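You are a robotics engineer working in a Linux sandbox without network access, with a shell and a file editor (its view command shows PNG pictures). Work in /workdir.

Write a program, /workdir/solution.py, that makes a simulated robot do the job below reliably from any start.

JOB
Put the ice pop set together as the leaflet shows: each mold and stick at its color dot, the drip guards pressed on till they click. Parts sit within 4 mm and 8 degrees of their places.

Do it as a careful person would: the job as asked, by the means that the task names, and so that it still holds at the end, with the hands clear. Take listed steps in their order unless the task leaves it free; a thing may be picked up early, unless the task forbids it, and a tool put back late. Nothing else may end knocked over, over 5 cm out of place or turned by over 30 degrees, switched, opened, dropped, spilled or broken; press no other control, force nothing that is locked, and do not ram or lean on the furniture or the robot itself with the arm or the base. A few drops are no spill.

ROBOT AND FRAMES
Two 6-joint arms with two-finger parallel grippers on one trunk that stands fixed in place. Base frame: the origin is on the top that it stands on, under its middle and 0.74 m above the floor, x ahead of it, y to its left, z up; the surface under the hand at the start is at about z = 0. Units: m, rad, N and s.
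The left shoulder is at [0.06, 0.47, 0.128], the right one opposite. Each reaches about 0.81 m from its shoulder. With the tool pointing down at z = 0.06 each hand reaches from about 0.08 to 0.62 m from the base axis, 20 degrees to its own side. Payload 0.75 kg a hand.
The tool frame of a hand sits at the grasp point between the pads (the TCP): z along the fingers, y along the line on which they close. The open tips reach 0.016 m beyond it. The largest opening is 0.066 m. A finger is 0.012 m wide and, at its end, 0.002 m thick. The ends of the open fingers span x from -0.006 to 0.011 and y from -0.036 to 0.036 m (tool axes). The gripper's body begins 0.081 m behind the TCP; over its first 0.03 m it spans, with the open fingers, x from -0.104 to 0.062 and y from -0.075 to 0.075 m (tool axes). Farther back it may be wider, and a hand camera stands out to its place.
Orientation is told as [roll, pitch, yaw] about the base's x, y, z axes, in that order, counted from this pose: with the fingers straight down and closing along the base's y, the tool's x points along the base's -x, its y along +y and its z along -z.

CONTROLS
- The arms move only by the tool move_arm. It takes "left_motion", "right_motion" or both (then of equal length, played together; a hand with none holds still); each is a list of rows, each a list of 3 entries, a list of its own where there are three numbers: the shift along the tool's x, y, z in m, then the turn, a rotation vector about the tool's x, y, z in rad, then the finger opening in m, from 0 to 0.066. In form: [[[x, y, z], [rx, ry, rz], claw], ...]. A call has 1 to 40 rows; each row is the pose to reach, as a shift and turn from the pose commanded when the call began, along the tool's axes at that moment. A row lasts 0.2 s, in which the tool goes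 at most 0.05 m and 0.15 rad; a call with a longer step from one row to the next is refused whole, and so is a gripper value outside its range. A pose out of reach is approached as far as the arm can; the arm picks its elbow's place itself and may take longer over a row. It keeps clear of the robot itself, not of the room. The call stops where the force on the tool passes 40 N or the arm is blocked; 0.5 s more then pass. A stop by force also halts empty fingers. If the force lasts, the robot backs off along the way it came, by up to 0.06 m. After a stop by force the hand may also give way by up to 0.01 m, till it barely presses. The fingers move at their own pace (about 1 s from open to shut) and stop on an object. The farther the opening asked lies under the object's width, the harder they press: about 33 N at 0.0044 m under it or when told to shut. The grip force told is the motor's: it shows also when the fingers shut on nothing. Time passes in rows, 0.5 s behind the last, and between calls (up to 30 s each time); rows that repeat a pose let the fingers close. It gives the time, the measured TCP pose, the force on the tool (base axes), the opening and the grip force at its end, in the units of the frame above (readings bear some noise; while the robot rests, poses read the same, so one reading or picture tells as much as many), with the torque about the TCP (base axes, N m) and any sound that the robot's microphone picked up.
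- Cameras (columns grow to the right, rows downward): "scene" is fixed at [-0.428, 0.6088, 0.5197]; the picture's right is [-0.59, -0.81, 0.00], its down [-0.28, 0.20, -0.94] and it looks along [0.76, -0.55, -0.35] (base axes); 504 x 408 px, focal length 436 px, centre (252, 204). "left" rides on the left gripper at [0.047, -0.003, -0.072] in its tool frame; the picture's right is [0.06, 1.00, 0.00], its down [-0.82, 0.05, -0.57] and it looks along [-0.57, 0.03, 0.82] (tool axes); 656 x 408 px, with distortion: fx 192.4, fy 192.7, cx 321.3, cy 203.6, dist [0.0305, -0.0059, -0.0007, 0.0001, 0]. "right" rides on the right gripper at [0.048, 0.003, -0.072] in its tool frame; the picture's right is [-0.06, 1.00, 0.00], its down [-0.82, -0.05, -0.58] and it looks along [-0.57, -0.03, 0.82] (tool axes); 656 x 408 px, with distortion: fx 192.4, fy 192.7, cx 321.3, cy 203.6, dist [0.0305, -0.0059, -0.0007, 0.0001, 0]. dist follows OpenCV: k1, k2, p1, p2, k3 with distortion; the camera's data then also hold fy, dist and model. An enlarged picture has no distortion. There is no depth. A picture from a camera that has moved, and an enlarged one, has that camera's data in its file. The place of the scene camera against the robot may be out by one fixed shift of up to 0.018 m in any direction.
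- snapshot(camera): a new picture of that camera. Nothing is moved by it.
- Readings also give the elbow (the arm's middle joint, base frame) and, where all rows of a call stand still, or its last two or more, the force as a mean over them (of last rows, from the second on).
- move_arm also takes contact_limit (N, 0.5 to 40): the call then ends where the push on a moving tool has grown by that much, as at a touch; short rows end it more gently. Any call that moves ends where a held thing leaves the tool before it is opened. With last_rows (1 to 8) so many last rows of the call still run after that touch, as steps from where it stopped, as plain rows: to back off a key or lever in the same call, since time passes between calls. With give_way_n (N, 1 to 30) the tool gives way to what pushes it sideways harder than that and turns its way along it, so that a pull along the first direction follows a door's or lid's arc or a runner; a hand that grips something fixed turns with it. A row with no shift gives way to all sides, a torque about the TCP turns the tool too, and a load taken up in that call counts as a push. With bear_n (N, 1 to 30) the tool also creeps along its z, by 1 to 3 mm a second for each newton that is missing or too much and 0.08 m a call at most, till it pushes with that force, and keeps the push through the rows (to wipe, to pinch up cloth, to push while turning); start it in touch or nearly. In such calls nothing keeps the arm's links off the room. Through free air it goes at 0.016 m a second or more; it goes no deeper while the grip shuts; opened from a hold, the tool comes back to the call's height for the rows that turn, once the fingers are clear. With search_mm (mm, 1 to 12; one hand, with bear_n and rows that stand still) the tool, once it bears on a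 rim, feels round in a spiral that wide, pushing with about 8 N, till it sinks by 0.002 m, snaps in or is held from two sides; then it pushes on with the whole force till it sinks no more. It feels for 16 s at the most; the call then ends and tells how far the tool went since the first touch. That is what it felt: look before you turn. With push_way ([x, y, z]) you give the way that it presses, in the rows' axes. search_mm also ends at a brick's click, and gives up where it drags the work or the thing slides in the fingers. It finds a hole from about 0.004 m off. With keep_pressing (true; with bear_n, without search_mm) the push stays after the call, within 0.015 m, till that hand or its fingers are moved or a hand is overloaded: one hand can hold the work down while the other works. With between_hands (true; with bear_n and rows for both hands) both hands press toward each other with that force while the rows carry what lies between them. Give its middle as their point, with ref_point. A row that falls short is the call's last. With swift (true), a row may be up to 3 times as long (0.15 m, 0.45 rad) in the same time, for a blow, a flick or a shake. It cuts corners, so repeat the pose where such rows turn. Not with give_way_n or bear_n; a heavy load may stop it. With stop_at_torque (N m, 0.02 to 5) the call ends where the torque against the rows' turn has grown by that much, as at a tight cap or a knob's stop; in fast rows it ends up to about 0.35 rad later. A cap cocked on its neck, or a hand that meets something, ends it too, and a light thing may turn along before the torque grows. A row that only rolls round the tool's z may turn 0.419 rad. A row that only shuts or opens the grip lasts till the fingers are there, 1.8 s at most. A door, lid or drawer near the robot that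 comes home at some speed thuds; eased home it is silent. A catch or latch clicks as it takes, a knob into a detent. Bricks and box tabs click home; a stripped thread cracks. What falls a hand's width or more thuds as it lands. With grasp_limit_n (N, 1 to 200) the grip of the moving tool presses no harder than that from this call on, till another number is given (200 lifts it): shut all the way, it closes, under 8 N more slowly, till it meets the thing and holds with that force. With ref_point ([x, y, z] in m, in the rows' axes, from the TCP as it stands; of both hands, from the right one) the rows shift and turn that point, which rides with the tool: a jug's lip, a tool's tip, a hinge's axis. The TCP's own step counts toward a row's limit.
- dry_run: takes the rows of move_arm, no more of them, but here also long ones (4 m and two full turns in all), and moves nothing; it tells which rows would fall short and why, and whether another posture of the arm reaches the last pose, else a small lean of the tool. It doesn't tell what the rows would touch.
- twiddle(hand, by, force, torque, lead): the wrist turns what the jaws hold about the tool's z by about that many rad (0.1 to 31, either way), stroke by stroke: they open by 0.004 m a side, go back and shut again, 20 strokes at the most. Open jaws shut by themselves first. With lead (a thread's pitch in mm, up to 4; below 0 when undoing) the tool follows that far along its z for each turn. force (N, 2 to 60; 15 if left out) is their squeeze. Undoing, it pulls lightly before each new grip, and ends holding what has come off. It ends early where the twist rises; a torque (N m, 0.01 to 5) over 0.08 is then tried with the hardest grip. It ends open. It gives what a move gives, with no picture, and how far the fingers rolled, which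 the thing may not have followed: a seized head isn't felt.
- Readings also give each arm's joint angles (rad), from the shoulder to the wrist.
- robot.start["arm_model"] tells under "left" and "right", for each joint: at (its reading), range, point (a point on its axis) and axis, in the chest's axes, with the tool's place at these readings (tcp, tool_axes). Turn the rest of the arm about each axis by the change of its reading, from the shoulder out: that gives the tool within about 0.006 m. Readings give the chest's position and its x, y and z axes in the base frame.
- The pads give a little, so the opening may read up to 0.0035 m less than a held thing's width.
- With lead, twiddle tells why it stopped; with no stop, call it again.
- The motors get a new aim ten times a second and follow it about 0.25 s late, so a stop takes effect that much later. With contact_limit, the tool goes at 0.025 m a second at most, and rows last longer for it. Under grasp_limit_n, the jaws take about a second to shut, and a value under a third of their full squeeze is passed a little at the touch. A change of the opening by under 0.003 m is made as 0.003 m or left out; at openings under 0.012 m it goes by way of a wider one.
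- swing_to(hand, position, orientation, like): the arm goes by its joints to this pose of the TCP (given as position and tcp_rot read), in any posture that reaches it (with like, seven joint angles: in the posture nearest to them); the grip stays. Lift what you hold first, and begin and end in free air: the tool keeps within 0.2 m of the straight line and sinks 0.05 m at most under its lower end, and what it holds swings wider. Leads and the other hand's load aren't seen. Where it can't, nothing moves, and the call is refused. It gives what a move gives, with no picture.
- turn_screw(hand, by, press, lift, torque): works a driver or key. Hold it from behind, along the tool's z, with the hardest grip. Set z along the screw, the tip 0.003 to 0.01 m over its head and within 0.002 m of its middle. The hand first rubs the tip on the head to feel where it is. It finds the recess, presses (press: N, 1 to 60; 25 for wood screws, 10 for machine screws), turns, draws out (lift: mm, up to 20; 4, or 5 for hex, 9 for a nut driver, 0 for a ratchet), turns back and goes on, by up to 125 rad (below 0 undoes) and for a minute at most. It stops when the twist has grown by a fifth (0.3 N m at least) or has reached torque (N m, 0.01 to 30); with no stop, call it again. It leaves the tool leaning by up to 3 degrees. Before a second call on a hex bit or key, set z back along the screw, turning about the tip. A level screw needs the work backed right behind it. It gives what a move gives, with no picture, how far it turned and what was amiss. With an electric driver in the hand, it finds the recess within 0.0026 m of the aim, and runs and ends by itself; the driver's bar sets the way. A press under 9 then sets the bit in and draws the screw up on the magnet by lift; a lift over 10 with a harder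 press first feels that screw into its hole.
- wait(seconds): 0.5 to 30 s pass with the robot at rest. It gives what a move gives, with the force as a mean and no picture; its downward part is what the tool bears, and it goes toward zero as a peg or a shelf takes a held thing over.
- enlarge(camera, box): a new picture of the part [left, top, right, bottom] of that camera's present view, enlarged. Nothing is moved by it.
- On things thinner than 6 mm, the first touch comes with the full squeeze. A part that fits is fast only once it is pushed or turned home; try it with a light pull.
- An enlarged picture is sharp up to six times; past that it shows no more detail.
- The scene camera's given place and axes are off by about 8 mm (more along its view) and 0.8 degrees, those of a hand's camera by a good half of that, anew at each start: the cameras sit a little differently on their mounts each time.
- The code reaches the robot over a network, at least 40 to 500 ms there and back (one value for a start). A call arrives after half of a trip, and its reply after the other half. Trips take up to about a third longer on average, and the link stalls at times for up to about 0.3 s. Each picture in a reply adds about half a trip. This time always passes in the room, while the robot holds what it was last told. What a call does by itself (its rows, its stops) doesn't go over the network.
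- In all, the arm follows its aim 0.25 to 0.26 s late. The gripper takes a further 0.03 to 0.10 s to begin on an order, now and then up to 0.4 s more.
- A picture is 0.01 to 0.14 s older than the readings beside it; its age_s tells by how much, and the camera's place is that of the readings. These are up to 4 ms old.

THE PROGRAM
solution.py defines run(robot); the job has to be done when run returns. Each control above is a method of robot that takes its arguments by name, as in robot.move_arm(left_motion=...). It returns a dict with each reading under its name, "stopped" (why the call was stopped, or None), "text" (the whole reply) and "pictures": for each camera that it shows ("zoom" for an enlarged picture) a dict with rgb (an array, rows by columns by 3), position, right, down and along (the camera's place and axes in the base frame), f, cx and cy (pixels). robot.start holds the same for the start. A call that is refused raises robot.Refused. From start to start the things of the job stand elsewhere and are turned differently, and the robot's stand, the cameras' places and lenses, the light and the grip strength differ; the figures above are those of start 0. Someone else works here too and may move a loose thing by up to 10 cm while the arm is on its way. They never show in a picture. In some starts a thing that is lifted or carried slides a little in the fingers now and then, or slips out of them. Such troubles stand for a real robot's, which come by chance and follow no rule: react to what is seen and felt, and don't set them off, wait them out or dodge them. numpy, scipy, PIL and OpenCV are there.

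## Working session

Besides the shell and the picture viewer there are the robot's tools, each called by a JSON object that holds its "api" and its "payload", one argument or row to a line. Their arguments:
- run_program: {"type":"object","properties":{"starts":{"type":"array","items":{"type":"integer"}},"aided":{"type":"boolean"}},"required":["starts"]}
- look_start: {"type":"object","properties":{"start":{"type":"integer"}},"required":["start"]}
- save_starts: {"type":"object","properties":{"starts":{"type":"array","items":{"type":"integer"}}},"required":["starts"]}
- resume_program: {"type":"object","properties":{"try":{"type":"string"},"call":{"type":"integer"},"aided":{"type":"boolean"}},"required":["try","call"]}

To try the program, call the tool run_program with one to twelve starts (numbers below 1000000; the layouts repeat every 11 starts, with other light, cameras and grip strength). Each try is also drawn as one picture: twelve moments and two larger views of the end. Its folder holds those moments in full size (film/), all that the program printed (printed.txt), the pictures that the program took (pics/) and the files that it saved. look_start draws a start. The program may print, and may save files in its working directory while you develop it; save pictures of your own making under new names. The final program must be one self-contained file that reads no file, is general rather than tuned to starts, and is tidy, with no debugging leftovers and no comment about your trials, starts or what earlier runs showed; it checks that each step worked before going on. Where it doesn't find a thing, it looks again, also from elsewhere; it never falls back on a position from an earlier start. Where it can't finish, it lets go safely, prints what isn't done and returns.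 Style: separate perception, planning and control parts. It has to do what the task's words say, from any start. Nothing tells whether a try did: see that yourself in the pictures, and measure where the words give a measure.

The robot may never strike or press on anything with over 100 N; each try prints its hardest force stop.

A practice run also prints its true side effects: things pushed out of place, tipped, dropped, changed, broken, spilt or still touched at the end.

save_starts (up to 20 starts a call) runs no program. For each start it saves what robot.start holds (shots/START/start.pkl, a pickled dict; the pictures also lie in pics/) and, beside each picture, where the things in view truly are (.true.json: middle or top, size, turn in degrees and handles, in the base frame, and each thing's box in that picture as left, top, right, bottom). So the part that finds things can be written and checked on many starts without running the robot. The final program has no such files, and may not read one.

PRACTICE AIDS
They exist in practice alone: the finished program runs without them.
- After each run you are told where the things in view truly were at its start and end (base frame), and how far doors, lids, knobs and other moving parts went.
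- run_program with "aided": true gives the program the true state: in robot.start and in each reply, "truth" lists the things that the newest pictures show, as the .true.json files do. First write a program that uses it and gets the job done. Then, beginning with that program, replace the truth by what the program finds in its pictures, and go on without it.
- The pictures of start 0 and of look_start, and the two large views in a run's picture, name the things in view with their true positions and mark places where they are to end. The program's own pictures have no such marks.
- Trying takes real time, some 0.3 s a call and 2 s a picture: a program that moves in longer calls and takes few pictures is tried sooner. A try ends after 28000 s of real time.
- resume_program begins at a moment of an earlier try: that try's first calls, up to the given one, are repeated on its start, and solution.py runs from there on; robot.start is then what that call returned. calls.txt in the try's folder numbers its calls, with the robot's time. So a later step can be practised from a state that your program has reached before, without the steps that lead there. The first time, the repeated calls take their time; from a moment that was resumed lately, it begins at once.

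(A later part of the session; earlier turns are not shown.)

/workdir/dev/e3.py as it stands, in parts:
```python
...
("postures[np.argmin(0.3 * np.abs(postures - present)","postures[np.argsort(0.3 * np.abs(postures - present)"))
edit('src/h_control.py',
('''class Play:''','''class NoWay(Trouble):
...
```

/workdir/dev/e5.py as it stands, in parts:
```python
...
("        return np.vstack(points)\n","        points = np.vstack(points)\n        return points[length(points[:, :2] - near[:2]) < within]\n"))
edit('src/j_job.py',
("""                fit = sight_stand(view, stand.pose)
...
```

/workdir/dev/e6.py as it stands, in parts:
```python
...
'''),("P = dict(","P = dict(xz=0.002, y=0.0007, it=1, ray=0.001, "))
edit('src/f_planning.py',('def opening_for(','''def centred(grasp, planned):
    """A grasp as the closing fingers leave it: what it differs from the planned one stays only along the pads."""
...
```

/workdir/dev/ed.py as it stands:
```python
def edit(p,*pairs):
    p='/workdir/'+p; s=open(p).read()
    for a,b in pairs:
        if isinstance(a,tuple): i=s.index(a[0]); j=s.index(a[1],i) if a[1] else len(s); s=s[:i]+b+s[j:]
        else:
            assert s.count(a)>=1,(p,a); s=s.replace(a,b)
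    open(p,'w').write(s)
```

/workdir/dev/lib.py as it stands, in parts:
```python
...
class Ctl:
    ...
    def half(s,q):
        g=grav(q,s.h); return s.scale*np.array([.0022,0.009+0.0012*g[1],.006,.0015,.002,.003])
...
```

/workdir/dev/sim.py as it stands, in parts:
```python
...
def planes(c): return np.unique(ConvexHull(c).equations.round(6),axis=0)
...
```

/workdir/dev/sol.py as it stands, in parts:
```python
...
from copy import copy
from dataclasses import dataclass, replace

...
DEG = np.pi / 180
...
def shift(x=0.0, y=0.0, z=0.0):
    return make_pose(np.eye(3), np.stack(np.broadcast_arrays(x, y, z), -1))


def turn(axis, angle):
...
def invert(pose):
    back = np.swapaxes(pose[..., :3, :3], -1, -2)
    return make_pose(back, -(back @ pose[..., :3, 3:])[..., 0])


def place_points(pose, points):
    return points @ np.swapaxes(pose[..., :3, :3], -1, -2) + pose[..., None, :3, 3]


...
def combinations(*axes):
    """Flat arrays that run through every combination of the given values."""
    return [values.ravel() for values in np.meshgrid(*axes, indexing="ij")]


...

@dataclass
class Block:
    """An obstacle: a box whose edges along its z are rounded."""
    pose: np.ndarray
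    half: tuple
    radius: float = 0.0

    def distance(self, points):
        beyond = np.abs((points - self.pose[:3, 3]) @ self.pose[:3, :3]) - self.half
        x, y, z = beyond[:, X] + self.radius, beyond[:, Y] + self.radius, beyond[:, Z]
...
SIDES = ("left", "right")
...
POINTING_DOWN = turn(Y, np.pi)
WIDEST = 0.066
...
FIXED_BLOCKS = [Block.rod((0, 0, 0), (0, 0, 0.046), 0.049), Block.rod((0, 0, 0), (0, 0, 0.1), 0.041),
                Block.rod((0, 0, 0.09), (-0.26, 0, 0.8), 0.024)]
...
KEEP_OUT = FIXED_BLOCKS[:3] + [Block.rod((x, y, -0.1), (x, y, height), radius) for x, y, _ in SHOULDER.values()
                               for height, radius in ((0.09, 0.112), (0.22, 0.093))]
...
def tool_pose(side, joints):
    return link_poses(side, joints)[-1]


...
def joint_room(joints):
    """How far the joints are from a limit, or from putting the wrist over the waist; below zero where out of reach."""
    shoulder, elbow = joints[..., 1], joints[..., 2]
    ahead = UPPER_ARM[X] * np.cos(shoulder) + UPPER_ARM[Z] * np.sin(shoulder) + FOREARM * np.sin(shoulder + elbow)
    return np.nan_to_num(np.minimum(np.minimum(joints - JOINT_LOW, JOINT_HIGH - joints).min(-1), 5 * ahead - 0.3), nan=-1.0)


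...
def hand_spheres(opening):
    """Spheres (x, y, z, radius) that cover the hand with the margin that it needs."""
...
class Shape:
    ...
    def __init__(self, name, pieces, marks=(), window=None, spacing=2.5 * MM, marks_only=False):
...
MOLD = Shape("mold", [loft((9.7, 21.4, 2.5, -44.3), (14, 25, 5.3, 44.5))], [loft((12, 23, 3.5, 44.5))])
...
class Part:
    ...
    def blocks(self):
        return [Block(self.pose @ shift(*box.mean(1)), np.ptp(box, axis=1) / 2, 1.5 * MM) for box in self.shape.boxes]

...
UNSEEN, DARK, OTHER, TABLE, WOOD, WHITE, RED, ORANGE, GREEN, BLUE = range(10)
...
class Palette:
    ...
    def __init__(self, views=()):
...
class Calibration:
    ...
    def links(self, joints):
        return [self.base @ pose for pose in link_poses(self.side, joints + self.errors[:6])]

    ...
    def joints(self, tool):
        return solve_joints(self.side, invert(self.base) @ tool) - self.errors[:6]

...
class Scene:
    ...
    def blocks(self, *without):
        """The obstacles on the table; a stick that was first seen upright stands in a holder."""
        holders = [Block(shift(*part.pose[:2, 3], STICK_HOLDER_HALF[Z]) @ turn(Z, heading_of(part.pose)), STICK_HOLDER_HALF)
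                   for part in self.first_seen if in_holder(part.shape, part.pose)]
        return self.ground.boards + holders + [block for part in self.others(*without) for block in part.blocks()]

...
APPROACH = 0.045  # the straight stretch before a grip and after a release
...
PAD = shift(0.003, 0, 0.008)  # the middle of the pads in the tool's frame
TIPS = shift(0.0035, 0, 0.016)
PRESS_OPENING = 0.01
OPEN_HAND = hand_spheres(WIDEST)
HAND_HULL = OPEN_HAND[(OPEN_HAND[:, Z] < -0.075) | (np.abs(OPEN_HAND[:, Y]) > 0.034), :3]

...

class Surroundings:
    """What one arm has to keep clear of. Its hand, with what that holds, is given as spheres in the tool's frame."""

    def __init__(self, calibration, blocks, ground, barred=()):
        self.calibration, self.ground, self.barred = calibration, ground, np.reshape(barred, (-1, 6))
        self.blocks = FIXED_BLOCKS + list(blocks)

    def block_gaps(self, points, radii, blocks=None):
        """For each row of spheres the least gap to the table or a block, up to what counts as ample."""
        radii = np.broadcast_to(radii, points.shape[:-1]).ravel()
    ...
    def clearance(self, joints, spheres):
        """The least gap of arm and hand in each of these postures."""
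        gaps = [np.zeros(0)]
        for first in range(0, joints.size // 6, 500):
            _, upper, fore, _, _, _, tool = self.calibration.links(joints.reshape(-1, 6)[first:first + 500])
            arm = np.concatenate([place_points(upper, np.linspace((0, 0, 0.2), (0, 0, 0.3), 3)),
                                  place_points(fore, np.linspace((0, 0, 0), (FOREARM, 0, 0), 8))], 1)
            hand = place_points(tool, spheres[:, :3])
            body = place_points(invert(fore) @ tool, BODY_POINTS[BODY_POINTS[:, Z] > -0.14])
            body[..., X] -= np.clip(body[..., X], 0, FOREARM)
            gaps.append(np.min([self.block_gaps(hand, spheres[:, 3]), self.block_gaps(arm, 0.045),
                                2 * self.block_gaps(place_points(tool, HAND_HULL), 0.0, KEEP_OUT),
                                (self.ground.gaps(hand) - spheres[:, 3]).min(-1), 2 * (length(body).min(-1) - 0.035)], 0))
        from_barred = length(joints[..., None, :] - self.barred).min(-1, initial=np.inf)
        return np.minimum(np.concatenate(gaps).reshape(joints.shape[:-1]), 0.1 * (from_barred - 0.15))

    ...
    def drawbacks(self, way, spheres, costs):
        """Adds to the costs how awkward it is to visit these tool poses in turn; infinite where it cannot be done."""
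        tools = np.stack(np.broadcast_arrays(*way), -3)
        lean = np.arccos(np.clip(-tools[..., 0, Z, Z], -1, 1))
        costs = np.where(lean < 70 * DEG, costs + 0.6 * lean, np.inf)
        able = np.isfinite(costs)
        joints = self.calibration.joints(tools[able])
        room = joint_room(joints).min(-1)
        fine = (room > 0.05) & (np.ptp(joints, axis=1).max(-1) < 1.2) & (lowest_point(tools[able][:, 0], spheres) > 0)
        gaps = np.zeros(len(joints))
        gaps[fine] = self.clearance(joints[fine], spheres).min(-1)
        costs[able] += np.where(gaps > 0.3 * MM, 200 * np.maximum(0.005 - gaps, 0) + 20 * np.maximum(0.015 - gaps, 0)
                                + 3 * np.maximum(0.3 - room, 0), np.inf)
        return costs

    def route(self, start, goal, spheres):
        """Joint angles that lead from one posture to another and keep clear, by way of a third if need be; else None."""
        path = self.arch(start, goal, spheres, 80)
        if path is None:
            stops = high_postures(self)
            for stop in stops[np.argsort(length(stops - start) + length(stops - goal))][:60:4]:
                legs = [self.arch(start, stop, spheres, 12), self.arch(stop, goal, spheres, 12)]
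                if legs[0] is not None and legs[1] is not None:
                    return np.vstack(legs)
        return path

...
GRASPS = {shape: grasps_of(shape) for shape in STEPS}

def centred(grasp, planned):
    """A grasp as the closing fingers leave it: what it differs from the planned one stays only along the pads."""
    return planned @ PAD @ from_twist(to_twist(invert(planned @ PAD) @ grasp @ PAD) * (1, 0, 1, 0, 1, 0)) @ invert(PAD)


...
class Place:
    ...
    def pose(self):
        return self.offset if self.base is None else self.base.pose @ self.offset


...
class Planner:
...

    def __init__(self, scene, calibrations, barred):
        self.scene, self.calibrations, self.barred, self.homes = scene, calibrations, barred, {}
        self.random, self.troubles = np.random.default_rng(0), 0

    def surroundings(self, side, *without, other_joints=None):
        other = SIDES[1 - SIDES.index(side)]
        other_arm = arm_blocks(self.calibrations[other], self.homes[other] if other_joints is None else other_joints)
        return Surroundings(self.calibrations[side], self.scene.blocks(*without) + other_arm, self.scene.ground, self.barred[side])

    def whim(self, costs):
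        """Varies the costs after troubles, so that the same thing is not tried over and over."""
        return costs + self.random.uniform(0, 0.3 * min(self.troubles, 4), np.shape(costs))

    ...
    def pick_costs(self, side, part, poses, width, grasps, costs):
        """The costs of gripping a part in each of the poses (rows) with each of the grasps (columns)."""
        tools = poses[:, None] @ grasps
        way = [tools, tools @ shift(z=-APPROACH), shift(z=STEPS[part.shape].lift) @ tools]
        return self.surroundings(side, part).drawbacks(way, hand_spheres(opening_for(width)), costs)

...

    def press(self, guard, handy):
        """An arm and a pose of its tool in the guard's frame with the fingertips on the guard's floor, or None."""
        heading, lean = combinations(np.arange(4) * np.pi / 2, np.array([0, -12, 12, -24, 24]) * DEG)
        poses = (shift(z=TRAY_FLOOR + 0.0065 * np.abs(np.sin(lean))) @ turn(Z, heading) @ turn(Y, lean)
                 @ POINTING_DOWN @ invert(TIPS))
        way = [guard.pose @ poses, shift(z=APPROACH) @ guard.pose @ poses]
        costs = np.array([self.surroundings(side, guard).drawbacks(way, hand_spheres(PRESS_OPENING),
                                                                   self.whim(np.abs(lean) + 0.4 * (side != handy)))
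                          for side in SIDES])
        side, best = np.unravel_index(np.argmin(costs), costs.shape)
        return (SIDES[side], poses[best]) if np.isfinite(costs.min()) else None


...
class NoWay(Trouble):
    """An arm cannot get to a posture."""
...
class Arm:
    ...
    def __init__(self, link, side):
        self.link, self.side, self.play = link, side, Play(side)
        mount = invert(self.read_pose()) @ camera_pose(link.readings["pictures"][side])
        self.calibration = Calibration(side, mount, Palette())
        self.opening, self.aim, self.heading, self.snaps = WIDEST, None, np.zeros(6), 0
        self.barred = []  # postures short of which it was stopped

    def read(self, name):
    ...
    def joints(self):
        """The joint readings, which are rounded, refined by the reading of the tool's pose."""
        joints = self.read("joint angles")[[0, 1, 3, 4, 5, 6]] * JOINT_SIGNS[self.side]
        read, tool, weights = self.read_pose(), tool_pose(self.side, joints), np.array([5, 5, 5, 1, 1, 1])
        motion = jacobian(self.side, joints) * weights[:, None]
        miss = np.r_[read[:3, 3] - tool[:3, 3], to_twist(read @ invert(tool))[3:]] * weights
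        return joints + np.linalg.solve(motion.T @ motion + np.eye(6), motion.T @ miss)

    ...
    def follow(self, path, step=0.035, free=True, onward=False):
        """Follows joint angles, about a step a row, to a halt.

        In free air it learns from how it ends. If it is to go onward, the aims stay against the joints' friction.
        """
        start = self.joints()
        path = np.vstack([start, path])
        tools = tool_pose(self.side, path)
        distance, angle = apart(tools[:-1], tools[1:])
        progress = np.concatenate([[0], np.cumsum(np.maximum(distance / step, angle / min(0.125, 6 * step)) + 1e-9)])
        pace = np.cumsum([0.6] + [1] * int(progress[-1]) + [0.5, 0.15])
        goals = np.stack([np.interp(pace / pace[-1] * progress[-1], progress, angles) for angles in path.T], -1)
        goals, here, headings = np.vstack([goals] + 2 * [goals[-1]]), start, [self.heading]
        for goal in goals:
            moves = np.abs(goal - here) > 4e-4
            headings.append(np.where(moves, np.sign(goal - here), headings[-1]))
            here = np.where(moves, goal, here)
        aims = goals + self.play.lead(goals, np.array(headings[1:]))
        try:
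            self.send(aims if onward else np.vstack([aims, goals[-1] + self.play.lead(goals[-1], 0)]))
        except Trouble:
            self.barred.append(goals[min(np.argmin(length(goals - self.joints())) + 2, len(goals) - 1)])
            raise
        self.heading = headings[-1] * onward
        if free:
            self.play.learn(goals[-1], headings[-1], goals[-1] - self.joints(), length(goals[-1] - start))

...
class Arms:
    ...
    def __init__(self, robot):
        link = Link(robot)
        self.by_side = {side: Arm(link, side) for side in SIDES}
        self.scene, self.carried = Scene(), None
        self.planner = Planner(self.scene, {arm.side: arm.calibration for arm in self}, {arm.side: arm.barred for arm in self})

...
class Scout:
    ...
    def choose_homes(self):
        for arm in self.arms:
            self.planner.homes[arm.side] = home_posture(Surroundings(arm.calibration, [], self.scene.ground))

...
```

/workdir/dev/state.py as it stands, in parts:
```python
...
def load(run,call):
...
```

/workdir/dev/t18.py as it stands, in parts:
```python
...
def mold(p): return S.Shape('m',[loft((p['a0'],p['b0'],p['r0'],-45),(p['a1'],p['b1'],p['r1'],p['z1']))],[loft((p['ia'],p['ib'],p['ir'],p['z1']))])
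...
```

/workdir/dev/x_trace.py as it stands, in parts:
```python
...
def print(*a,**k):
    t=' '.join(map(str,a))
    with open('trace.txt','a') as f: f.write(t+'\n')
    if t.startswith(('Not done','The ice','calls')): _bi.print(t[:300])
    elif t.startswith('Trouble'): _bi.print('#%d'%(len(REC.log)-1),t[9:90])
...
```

```bash
cd /workdir/dev; export OMP_NUM_THREADS=1 OPENBLAS_NUM_THREADS=1; cat > t74.py <<'E'
import state,rl,numpy as np,sys,time,sol as S
from sol import *
j=state.load('023_start6',247); j.arms.carried=None
p=[p for p in j.scene.parts if p.shape is MOLD and p.colour==ORANGE][0]
height,aside,lean,flip,bias=combinations(np.array([-.038,-.035,-.028,.028,.036]),np.array([-.01,0,.01]),np.arange(-180,180,15)*DEG,(0,np.pi),(-.019,-.016,.016,.019))
G=turn(Z,np.pi/2+flip)@shift(aside,0,height)@turn(Y,-lean)@POINTING_DOWN@invert(PAD)@shift(y=bias); T=p.pose@G
H=place_points(G,OPEN_HAND[:,:3]); pl=MOLD.planes[0]; own=(H@pl[:,:3].T+pl[:,3]).max(-1).min(-1)
tilt=np.degrees(np.arccos(-T[:,2,2])); ok=(tilt<70)&(own>.002)
for side in SIDES:
    ar=j.planner.surroundings(side,p); q=ar.calibration.joints(T); k=np.flatnonzero(ok&(joint_room(q)>.05)); sp=OPEN_HAND; H=place_points(T[k],sp[:,:3])
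    out=np.array([ar.block_gaps(H,sp[:,3],FIXED_BLOCKS[:3]),ar.block_gaps(H,sp[:,3],ar.blocks[3:]),ar.block_gaps(place_points(T[k],HAND_HULL),0.,KEEP_OUT),own[k],ar.clearance(q[k],sp)]).T*1000
    for i in np.argsort(-out[:,:4].min(1))[:9]: print(side,'h %.0f as %.0f lean %.0f flip %.0f bias %.0f tilt %.0f'%(1000*height[k[i]],1000*aside[k[i]],lean[k[i]]/DEG,flip[k[i]],1000*bias[k[i]],tilt[k[i]]),'tcp',(T[k[i],:3,3]*1000).round(),'pole rest keepout own all',out[i].round(1))
E
python t74.py
```

```text
left h -38 as -10 lean 150 flip 3 bias 19 tilt 61 tcp [28. 91. 40.] pole rest keepout own all [5.9 3.4 7.5 3.5 3.4]
left h -38 as -10 lean 135 flip 3 bias 19 tilt 46 tcp [30. 89. 41.] pole rest keepout own all [ 3.4 16.2  5.3  3.5  3.4]
left h -38 as -10 lean 150 flip 3 bias 16 tilt 61 tcp [26. 89. 40.] pole rest keepout own all [3.6 3.4 5.1 6.5 3.4]
left h -38 as 0 lean 135 flip 3 bias 19 tilt 46 tcp [30. 90. 31.] pole rest keepout own all [2.2 7.9 4.4 3.5 2.2]
left h -35 as -10 lean 135 flip 3 bias 19 tilt 46 tcp [32. 87. 41.] pole rest keepout own all [ 1.5 15.   3.4  3.4  1.5]
left h -38 as 10 lean -120 flip 0 bias -19 tilt 31 tcp [28. 92. 39.] pole rest keepout own all [ 1.2 22.7  3.1  3.5  1.2]
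left h -38 as -10 lean 135 flip 3 bias 16 tilt 46 tcp [28. 87. 41.] pole rest keepout own all [ 1.1 16.1  3.   6.5  1.1]
left h -38 as 10 lean 135 flip 3 bias 19 tilt 46 tcp [30. 90. 21.] pole rest keepout own all [1.5 1.1 4.  3.5 0.5]
left h -35 as -10 lean 150 flip 3 bias 19 tilt 61 tcp [31. 89. 40.] pole rest keepout own all [3.9 0.4 5.8 3.4 0.4]
right h 36 as -10 lean 60 flip 3 bias 16 tilt 29 tcp [88. 29. 41.] pole rest keepout own all [-1.7 -8.3  0.1  3.3 -8.3]
right h 28 as -10 lean 60 flip 3 bias 16 tilt 29 tcp [82. 34. 40.] pole rest keepout own all [ -8.3  -8.4  -5.    3.7 -10. ]
right h 36 as 0 lean 60 flip 3 bias 16 tilt 29 tcp [88. 29. 31.] pole rest keepout own all [ -4.1 -11.6  -1.9   3.3 -11.6]
right h 36 as 10 lean 75 flip 3 bias 16 tilt 14 tcp [88. 30. 22.] pole rest keepout own all [-12.4  -5.   -8.6   3.2 -17.2]
right h 36 as -10 lean 75 flip 3 bias 16 tilt 14 tcp [87. 30. 42.] pole rest keepout own all [-12.7  12.1  -9.4   3.2 -18.7]
right h 36 as 0 lean 75 flip 3 bias 16 tilt 14 tcp [87. 30. 32.] pole rest keepout own all [-12.8   2.2  -9.    3.2 -17.9]
right h -38 as 10 lean 105 flip 3 bias 16 tilt 16 tcp [32. 85. 22.] pole rest keepout own all [-13.9  10.3 -10.1   6.6 -22.2]
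right h -35 as 10 lean 105 flip 3 bias 19 tilt 16 tcp [36. 85. 22.] pole rest keepout own all [-14.4  12.7 -10.6   3.5 -21.1]
right h -35 as 0 lean 105 flip 3 bias 19 tilt 16 tcp [35. 84. 32.] pole rest keepout own all [-14.5  18.4 -10.7   3.5 -21.4]
```

```bash
cd /workdir/dev; export OMP_NUM_THREADS=1 OPENBLAS_NUM_THREADS=1; python - <<'E'
from ed import edit
edit('src/f_planning.py',
("""            _, upper, fore, _, _, _, tool = self.calibration.links(joints.reshape(-1, 6)[first:first + 500])
""","""            batch = joints.reshape(-1, 6)[first:first + 500]
            _, upper, fore, _, _, _, tool = self.calibration.links(batch)
"""),
("2 * self.block_gaps(place_points(tool, HAND_HULL), 0.0, KEEP_OUT),","self.block_gaps(place_points(tool_pose(self.calibration.side, batch), HAND_HULL), 0.0, KEEP_OUT),"),
("""    def __init__(self, calibration, blocks, ground, barred=()):
        self.calibration, self.ground, self.barred = calibration, ground, np.reshape(barred, (-1, 6))
""","""    def __init__(self, calibration, blocks, ground, record):
        self.calibration, self.ground = calibration, ground
        self.barred, self.unreached = np.reshape(record.barred, (-1, 6)), np.reshape(record.unreached, (-1, 6))
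"""),
("""class Surroundings:
""",'''@dataclass
class Record:
    """The postures that one arm has failed to take."""
    barred: list = field(default_factory=list)  # it was stopped short of them
    unreached: list = field(default_factory=list)  # no way led to them


class Surroundings:
'''),
("""        costs[able] += np.where(""","""        snags = (np.abs(joints[:, :1, :3] - self.unreached[:, :3]).max(-1, initial=0) < 0.4).sum(1)
        costs[able] += snags + np.where("""),
("""    def __init__(self, scene, calibrations, barred):
        self.scene, self.calibrations, self.barred, self.homes = scene, calibrations, barred, {}
""","""    def __init__(self, scene, calibrations, records):
        self.scene, self.calibrations, self.records, self.homes = scene, calibrations, records, {}
"""),
("self.scene.ground, self.barred[side])","self.scene.ground, self.records[side])"),
("""def centred(grasp, planned):""",'''def hooks():
    """Poses of the open tool in a mold's frame with one fingertip in its mouth, and the ways in which they draw it."""
    lean, heading, sign = combinations(np.array([0, -30, 30, -38, 38, -45, 45]) * DEG, (np.pi / 2, -np.pi / 2), (-1, 1))
    beside = shift(0.0025 * np.sign(lean), sign * (WIDEST / 2 + 0.003), MOLD.half[Z])
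    poses = turn(Z, heading) @ beside @ turn(Y, lean) @ POINTING_DOWN @ shift(z=0.008) @ invert(TIPS)
    return poses, shift(y=sign * DRAW)


def centred(grasp, planned):'''),
("PRESS_OPENING = 0.01\n","PRESS_OPENING = 0.01\nDRAW = 0.03  # how far a wedged mold is drawn along the table\n"),
('''    def press(self, guard, handy):''','''    def draw_out(self, mold):
        """For a mold that cannot be gripped where it lies: an arm, a hook and the way to draw it out; else None."""
        if mold.pose[Z, 3] > 0.03 or any(np.isfinite(self.pick_costs(side, mold, mold.pose[None], *grasps)).any()
                                         for side in SIDES for grasps in GRASPS[MOLD]):
            return None
        poses, draws = hooks()
        tools = mold.pose @ poses
        drawn = place_points(tools @ draws @ draws @ invert(tools) @ mold.pose, MOLD.filling)
        options = []
        for side in SIDES:
            around = self.surroundings(side, mold)
            free = (around.block_gaps(drawn, 0.0, around.blocks) > -0.003) & (np.abs(tools[:, Z, Y]) < 0.2)
            costs = around.drawbacks([tools, tools @ shift(z=-APPROACH)], OPEN_HAND, self.whim(np.where(free, 0, np.inf)))
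            costs = around.drawbacks([tools @ draws, tools @ draws @ shift(z=-APPROACH)], hand_spheres(PRESS_OPENING), costs)
            options.append((costs.min(), side, poses[np.argmin(costs)], draws[np.argmin(costs)]))
        cost, *plan = min(options, key=lambda option: option[0])
        return plan if np.isfinite(cost) else None

    def press(self, guard, handy):'''))
edit('src/h_control.py',
("        self.barred = []  # postures short of which it was stopped\n","        self.record = Record()\n"),
("self.barred.append(","self.record.barred.append("),
("{arm.side: arm.barred for arm in self}","{arm.side: arm.record for arm in self}"),
("""        if path is None:
            raise NoWay(""","""        if path is None:
            arm.record.unreached.append(joints)
            raise NoWay("""))
edit('src/j_job.py',("Surroundings(arm.calibration, [], self.scene.ground)","Surroundings(arm.calibration, [], self.scene.ground, arm.record)"))
E
head -22 ../src/a_geometry.py | grep import; sed -i 's/from dataclasses import dataclass, replace/from dataclasses import dataclass, field, replace/' ../src/a_geometry.py; cd ..; python build.py; cd dev
cat > t75.py <<'E'
import state,rl,numpy as np,sys,time,sol as S
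from sol import *
for call,strip in((121,1),(121,0),(247,0)):
    j=state.load('023_start6',call); j.arms.carried=None
    if strip: j.scene.parts=[p for p in j.scene.parts if p.slot is None]
    p=[p for p in j.scene.parts if p.shape is MOLD and p.colour==ORANGE][0]; poses,draws=hooks(); T=p.pose@poses
    t0=time.time(); r=j.planner.draw_out(p); print(call,strip,r and r[0],time.time()-t0)
    for side in SIDES:
        ar=j.planner.surroundings(side,p); q=ar.calibration.joints(T); drawn=place_points(T@draws@draws@invert(T)@p.pose,MOLD.filling); fr=ar.block_gaps(drawn,0.,ar.blocks)
        for i in np.flatnonzero((joint_room(q)>.0)&(T[:,2,2]<-.3)&(fr>-.01)): print('  ',side,i,'tilt %.0f'%np.degrees(np.arccos(-T[i,2,2])),'cam z %.1f'%T[i,2,0],(T[i,:3,3]*1000).round(),'room %.2f'%joint_room(q[i]),'gap %.1f free %.1f'%(1000*ar.clearance(q[i],OPEN_HAND),1000*fr[i]),'read-true',((tool_pose(side,q[i])-T[i])[:3,3]*1000).round())
E
python t75.py
```

```text
import itertools
from copy import copy
from dataclasses import dataclass, replace
import cv2
import numpy as np
from scipy import ndimage
from scipy.spatial import ConvexHull
from scipy.spatial.transform import Rotation
2240 lines
121 1 right 0.06391739845275879
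   left 15 tilt 51 cam z 0.8 [110.  36.  31.] room 0.10 gap -8.9 free 16.5 read-true [-0. -3.  2.]
   left 16 tilt 51 cam z -0.8 [107.  39.  36.] room 0.11 gap -15.4 free 16.5 read-true [-0. -2.  2.]
   left 23 tilt 44 cam z 0.7 [110.  36.  32.] room 0.23 gap 7.7 free 16.5 read-true [ 0. -3.  2.]
   left 24 tilt 44 cam z -0.7 [106.  40.  37.] room 0.24 gap 3.9 free 16.5 read-true [ 0. -3.  2.]
   right 7 tilt 59 cam z 0.9 [110.  36.  30.] room 0.46 gap -30.4 free 16.5 read-true [8. 4. 6.]
   right 8 tilt 59 cam z -0.9 [107.  38.  36.] room 0.46 gap -7.0 free 16.5 read-true [8. 4. 6.]
   right 15 tilt 51 cam z 0.8 [110.  36.  31.] room 0.55 gap -8.9 free 16.5 read-true [7. 4. 6.]
   right 16 tilt 51 cam z -0.8 [107.  39.  36.] room 0.55 gap 6.6 free 16.5 read-true [7. 4. 6.]
   right 23 tilt 44 cam z 0.7 [110.  36.  32.] room 0.50 gap 7.7 free 16.5 read-true [6. 4. 6.]
   right 24 tilt 44 cam z -0.7 [106.  40.  37.] room 0.50 gap 9.2 free 16.5 read-true [6. 4. 6.]
121 0 right 0.12871360778808594
   left 15 tilt 51 cam z 0.8 [110.  36.  31.] room 0.10 gap -8.9 free 16.5 read-true [-0. -3.  2.]
   left 16 tilt 51 cam z -0.8 [107.  39.  36.] room 0.11 gap -15.4 free 16.5 read-true [-0. -2.  2.]
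   left 23 tilt 44 cam z 0.7 [110.  36.  32.] room 0.23 gap 7.7 free 16.5 read-true [ 0. -3.  2.]
   left 24 tilt 44 cam z -0.7 [106.  40.  37.] room 0.24 gap 3.9 free 16.5 read-true [ 0. -3.  2.]
   right 7 tilt 59 cam z 0.9 [110.  36.  30.] room 0.46 gap -30.4 free 16.5 read-true [8. 4. 6.]
   right 8 tilt 59 cam z -0.9 [107.  38.  36.] room 0.46 gap -7.0 free 16.5 read-true [8. 4. 6.]
   right 15 tilt 51 cam z 0.8 [110.  36.  31.] room 0.55 gap -8.9 free 16.5 read-true [7. 4. 6.]
   right 16 tilt 51 cam z -0.8 [107.  39.  36.] room 0.55 gap 6.6 free 16.5 read-true [7. 4. 6.]
   right 23 tilt 44 cam z 0.7 [110.  36.  32.] room 0.50 gap 7.7 free 16.5 read-true [6. 4. 6.]
   right 24 tilt 44 cam z -0.7 [106.  40.  37.] room 0.50 gap 9.2 free 16.5 read-true [6. 4. 6.]
247 0 None 0.08378124237060547
   left 15 tilt 51 cam z 0.8 [110.  36.  31.] room 0.10 gap -14.3 free 16.5 read-true [-0. -3.  2.]
   left 16 tilt 51 cam z -0.8 [107.  39.  36.] room 0.11 gap -17.8 free 16.5 read-true [-0. -2.  2.]
   left 23 tilt 44 cam z 0.7 [110.  36.  32.] room 0.23 gap -12.6 free 16.5 read-true [ 0. -3.  2.]
   left 24 tilt 44 cam z -0.7 [106.  40.  37.] room 0.24 gap -16.9 free 16.5 read-true [ 0. -3.  2.]
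   right 7 tilt 59 cam z 0.9 [110.  36.  30.] room 0.46 gap -30.4 free 16.5 read-true [8. 4. 6.]
   right 8 tilt 59 cam z -0.9 [107.  38.  36.] room 0.46 gap -15.8 free 16.5 read-true [8. 4. 6.]
   right 15 tilt 51 cam z 0.8 [110.  36.  31.] room 0.55 gap -14.3 free 16.5 read-true [7. 4. 6.]
   right 16 tilt 51 cam z -0.8 [107.  39.  36.] room 0.55 gap -17.8 free 16.5 read-true [7. 4. 6.]
   right 23 tilt 44 cam z 0.7 [110.  36.  32.] room 0.50 gap -12.6 free 16.5 read-true [6. 4. 6.]
   right 24 tilt 44 cam z -0.7 [106.  40.  37.] room 0.50 gap -16.9 free 16.5 read-true [6. 4. 6.]
```

```bash
cd /workdir; wc -l src/*.py; ls dev/out | tail -20; ps aux | grep -c "t71"
```

```text
   126 src/a_geometry.py
   108 src/b_robot.py
   191 src/c_parts.py
   491 src/d_perception.py
    72 src/e_calibration.py
   167 src/e_scene.py
   399 src/f_planning.py
   244 src/h_control.py
   426 src/j_job.py
  2224 total
state_023_start14_97.pkl
state_023_start15_38.pkl
state_023_start15_39.pkl
state_023_start6_121.pkl
state_023_start6_122.pkl
state_023_start6_229.pkl
state_023_start6_247.pkl
state_023_start9_214.pkl
state_023_start9_215.pkl
sticks.txt
t44_new.txt
t44_old.txt
t54_mold022.pkl
t54_mold023_start1.pkl
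t65_a.pkl
t65_b.pkl
t71_0.pkl
t71_0.txt
t71_1.pkl
t71_1.txt
3
```

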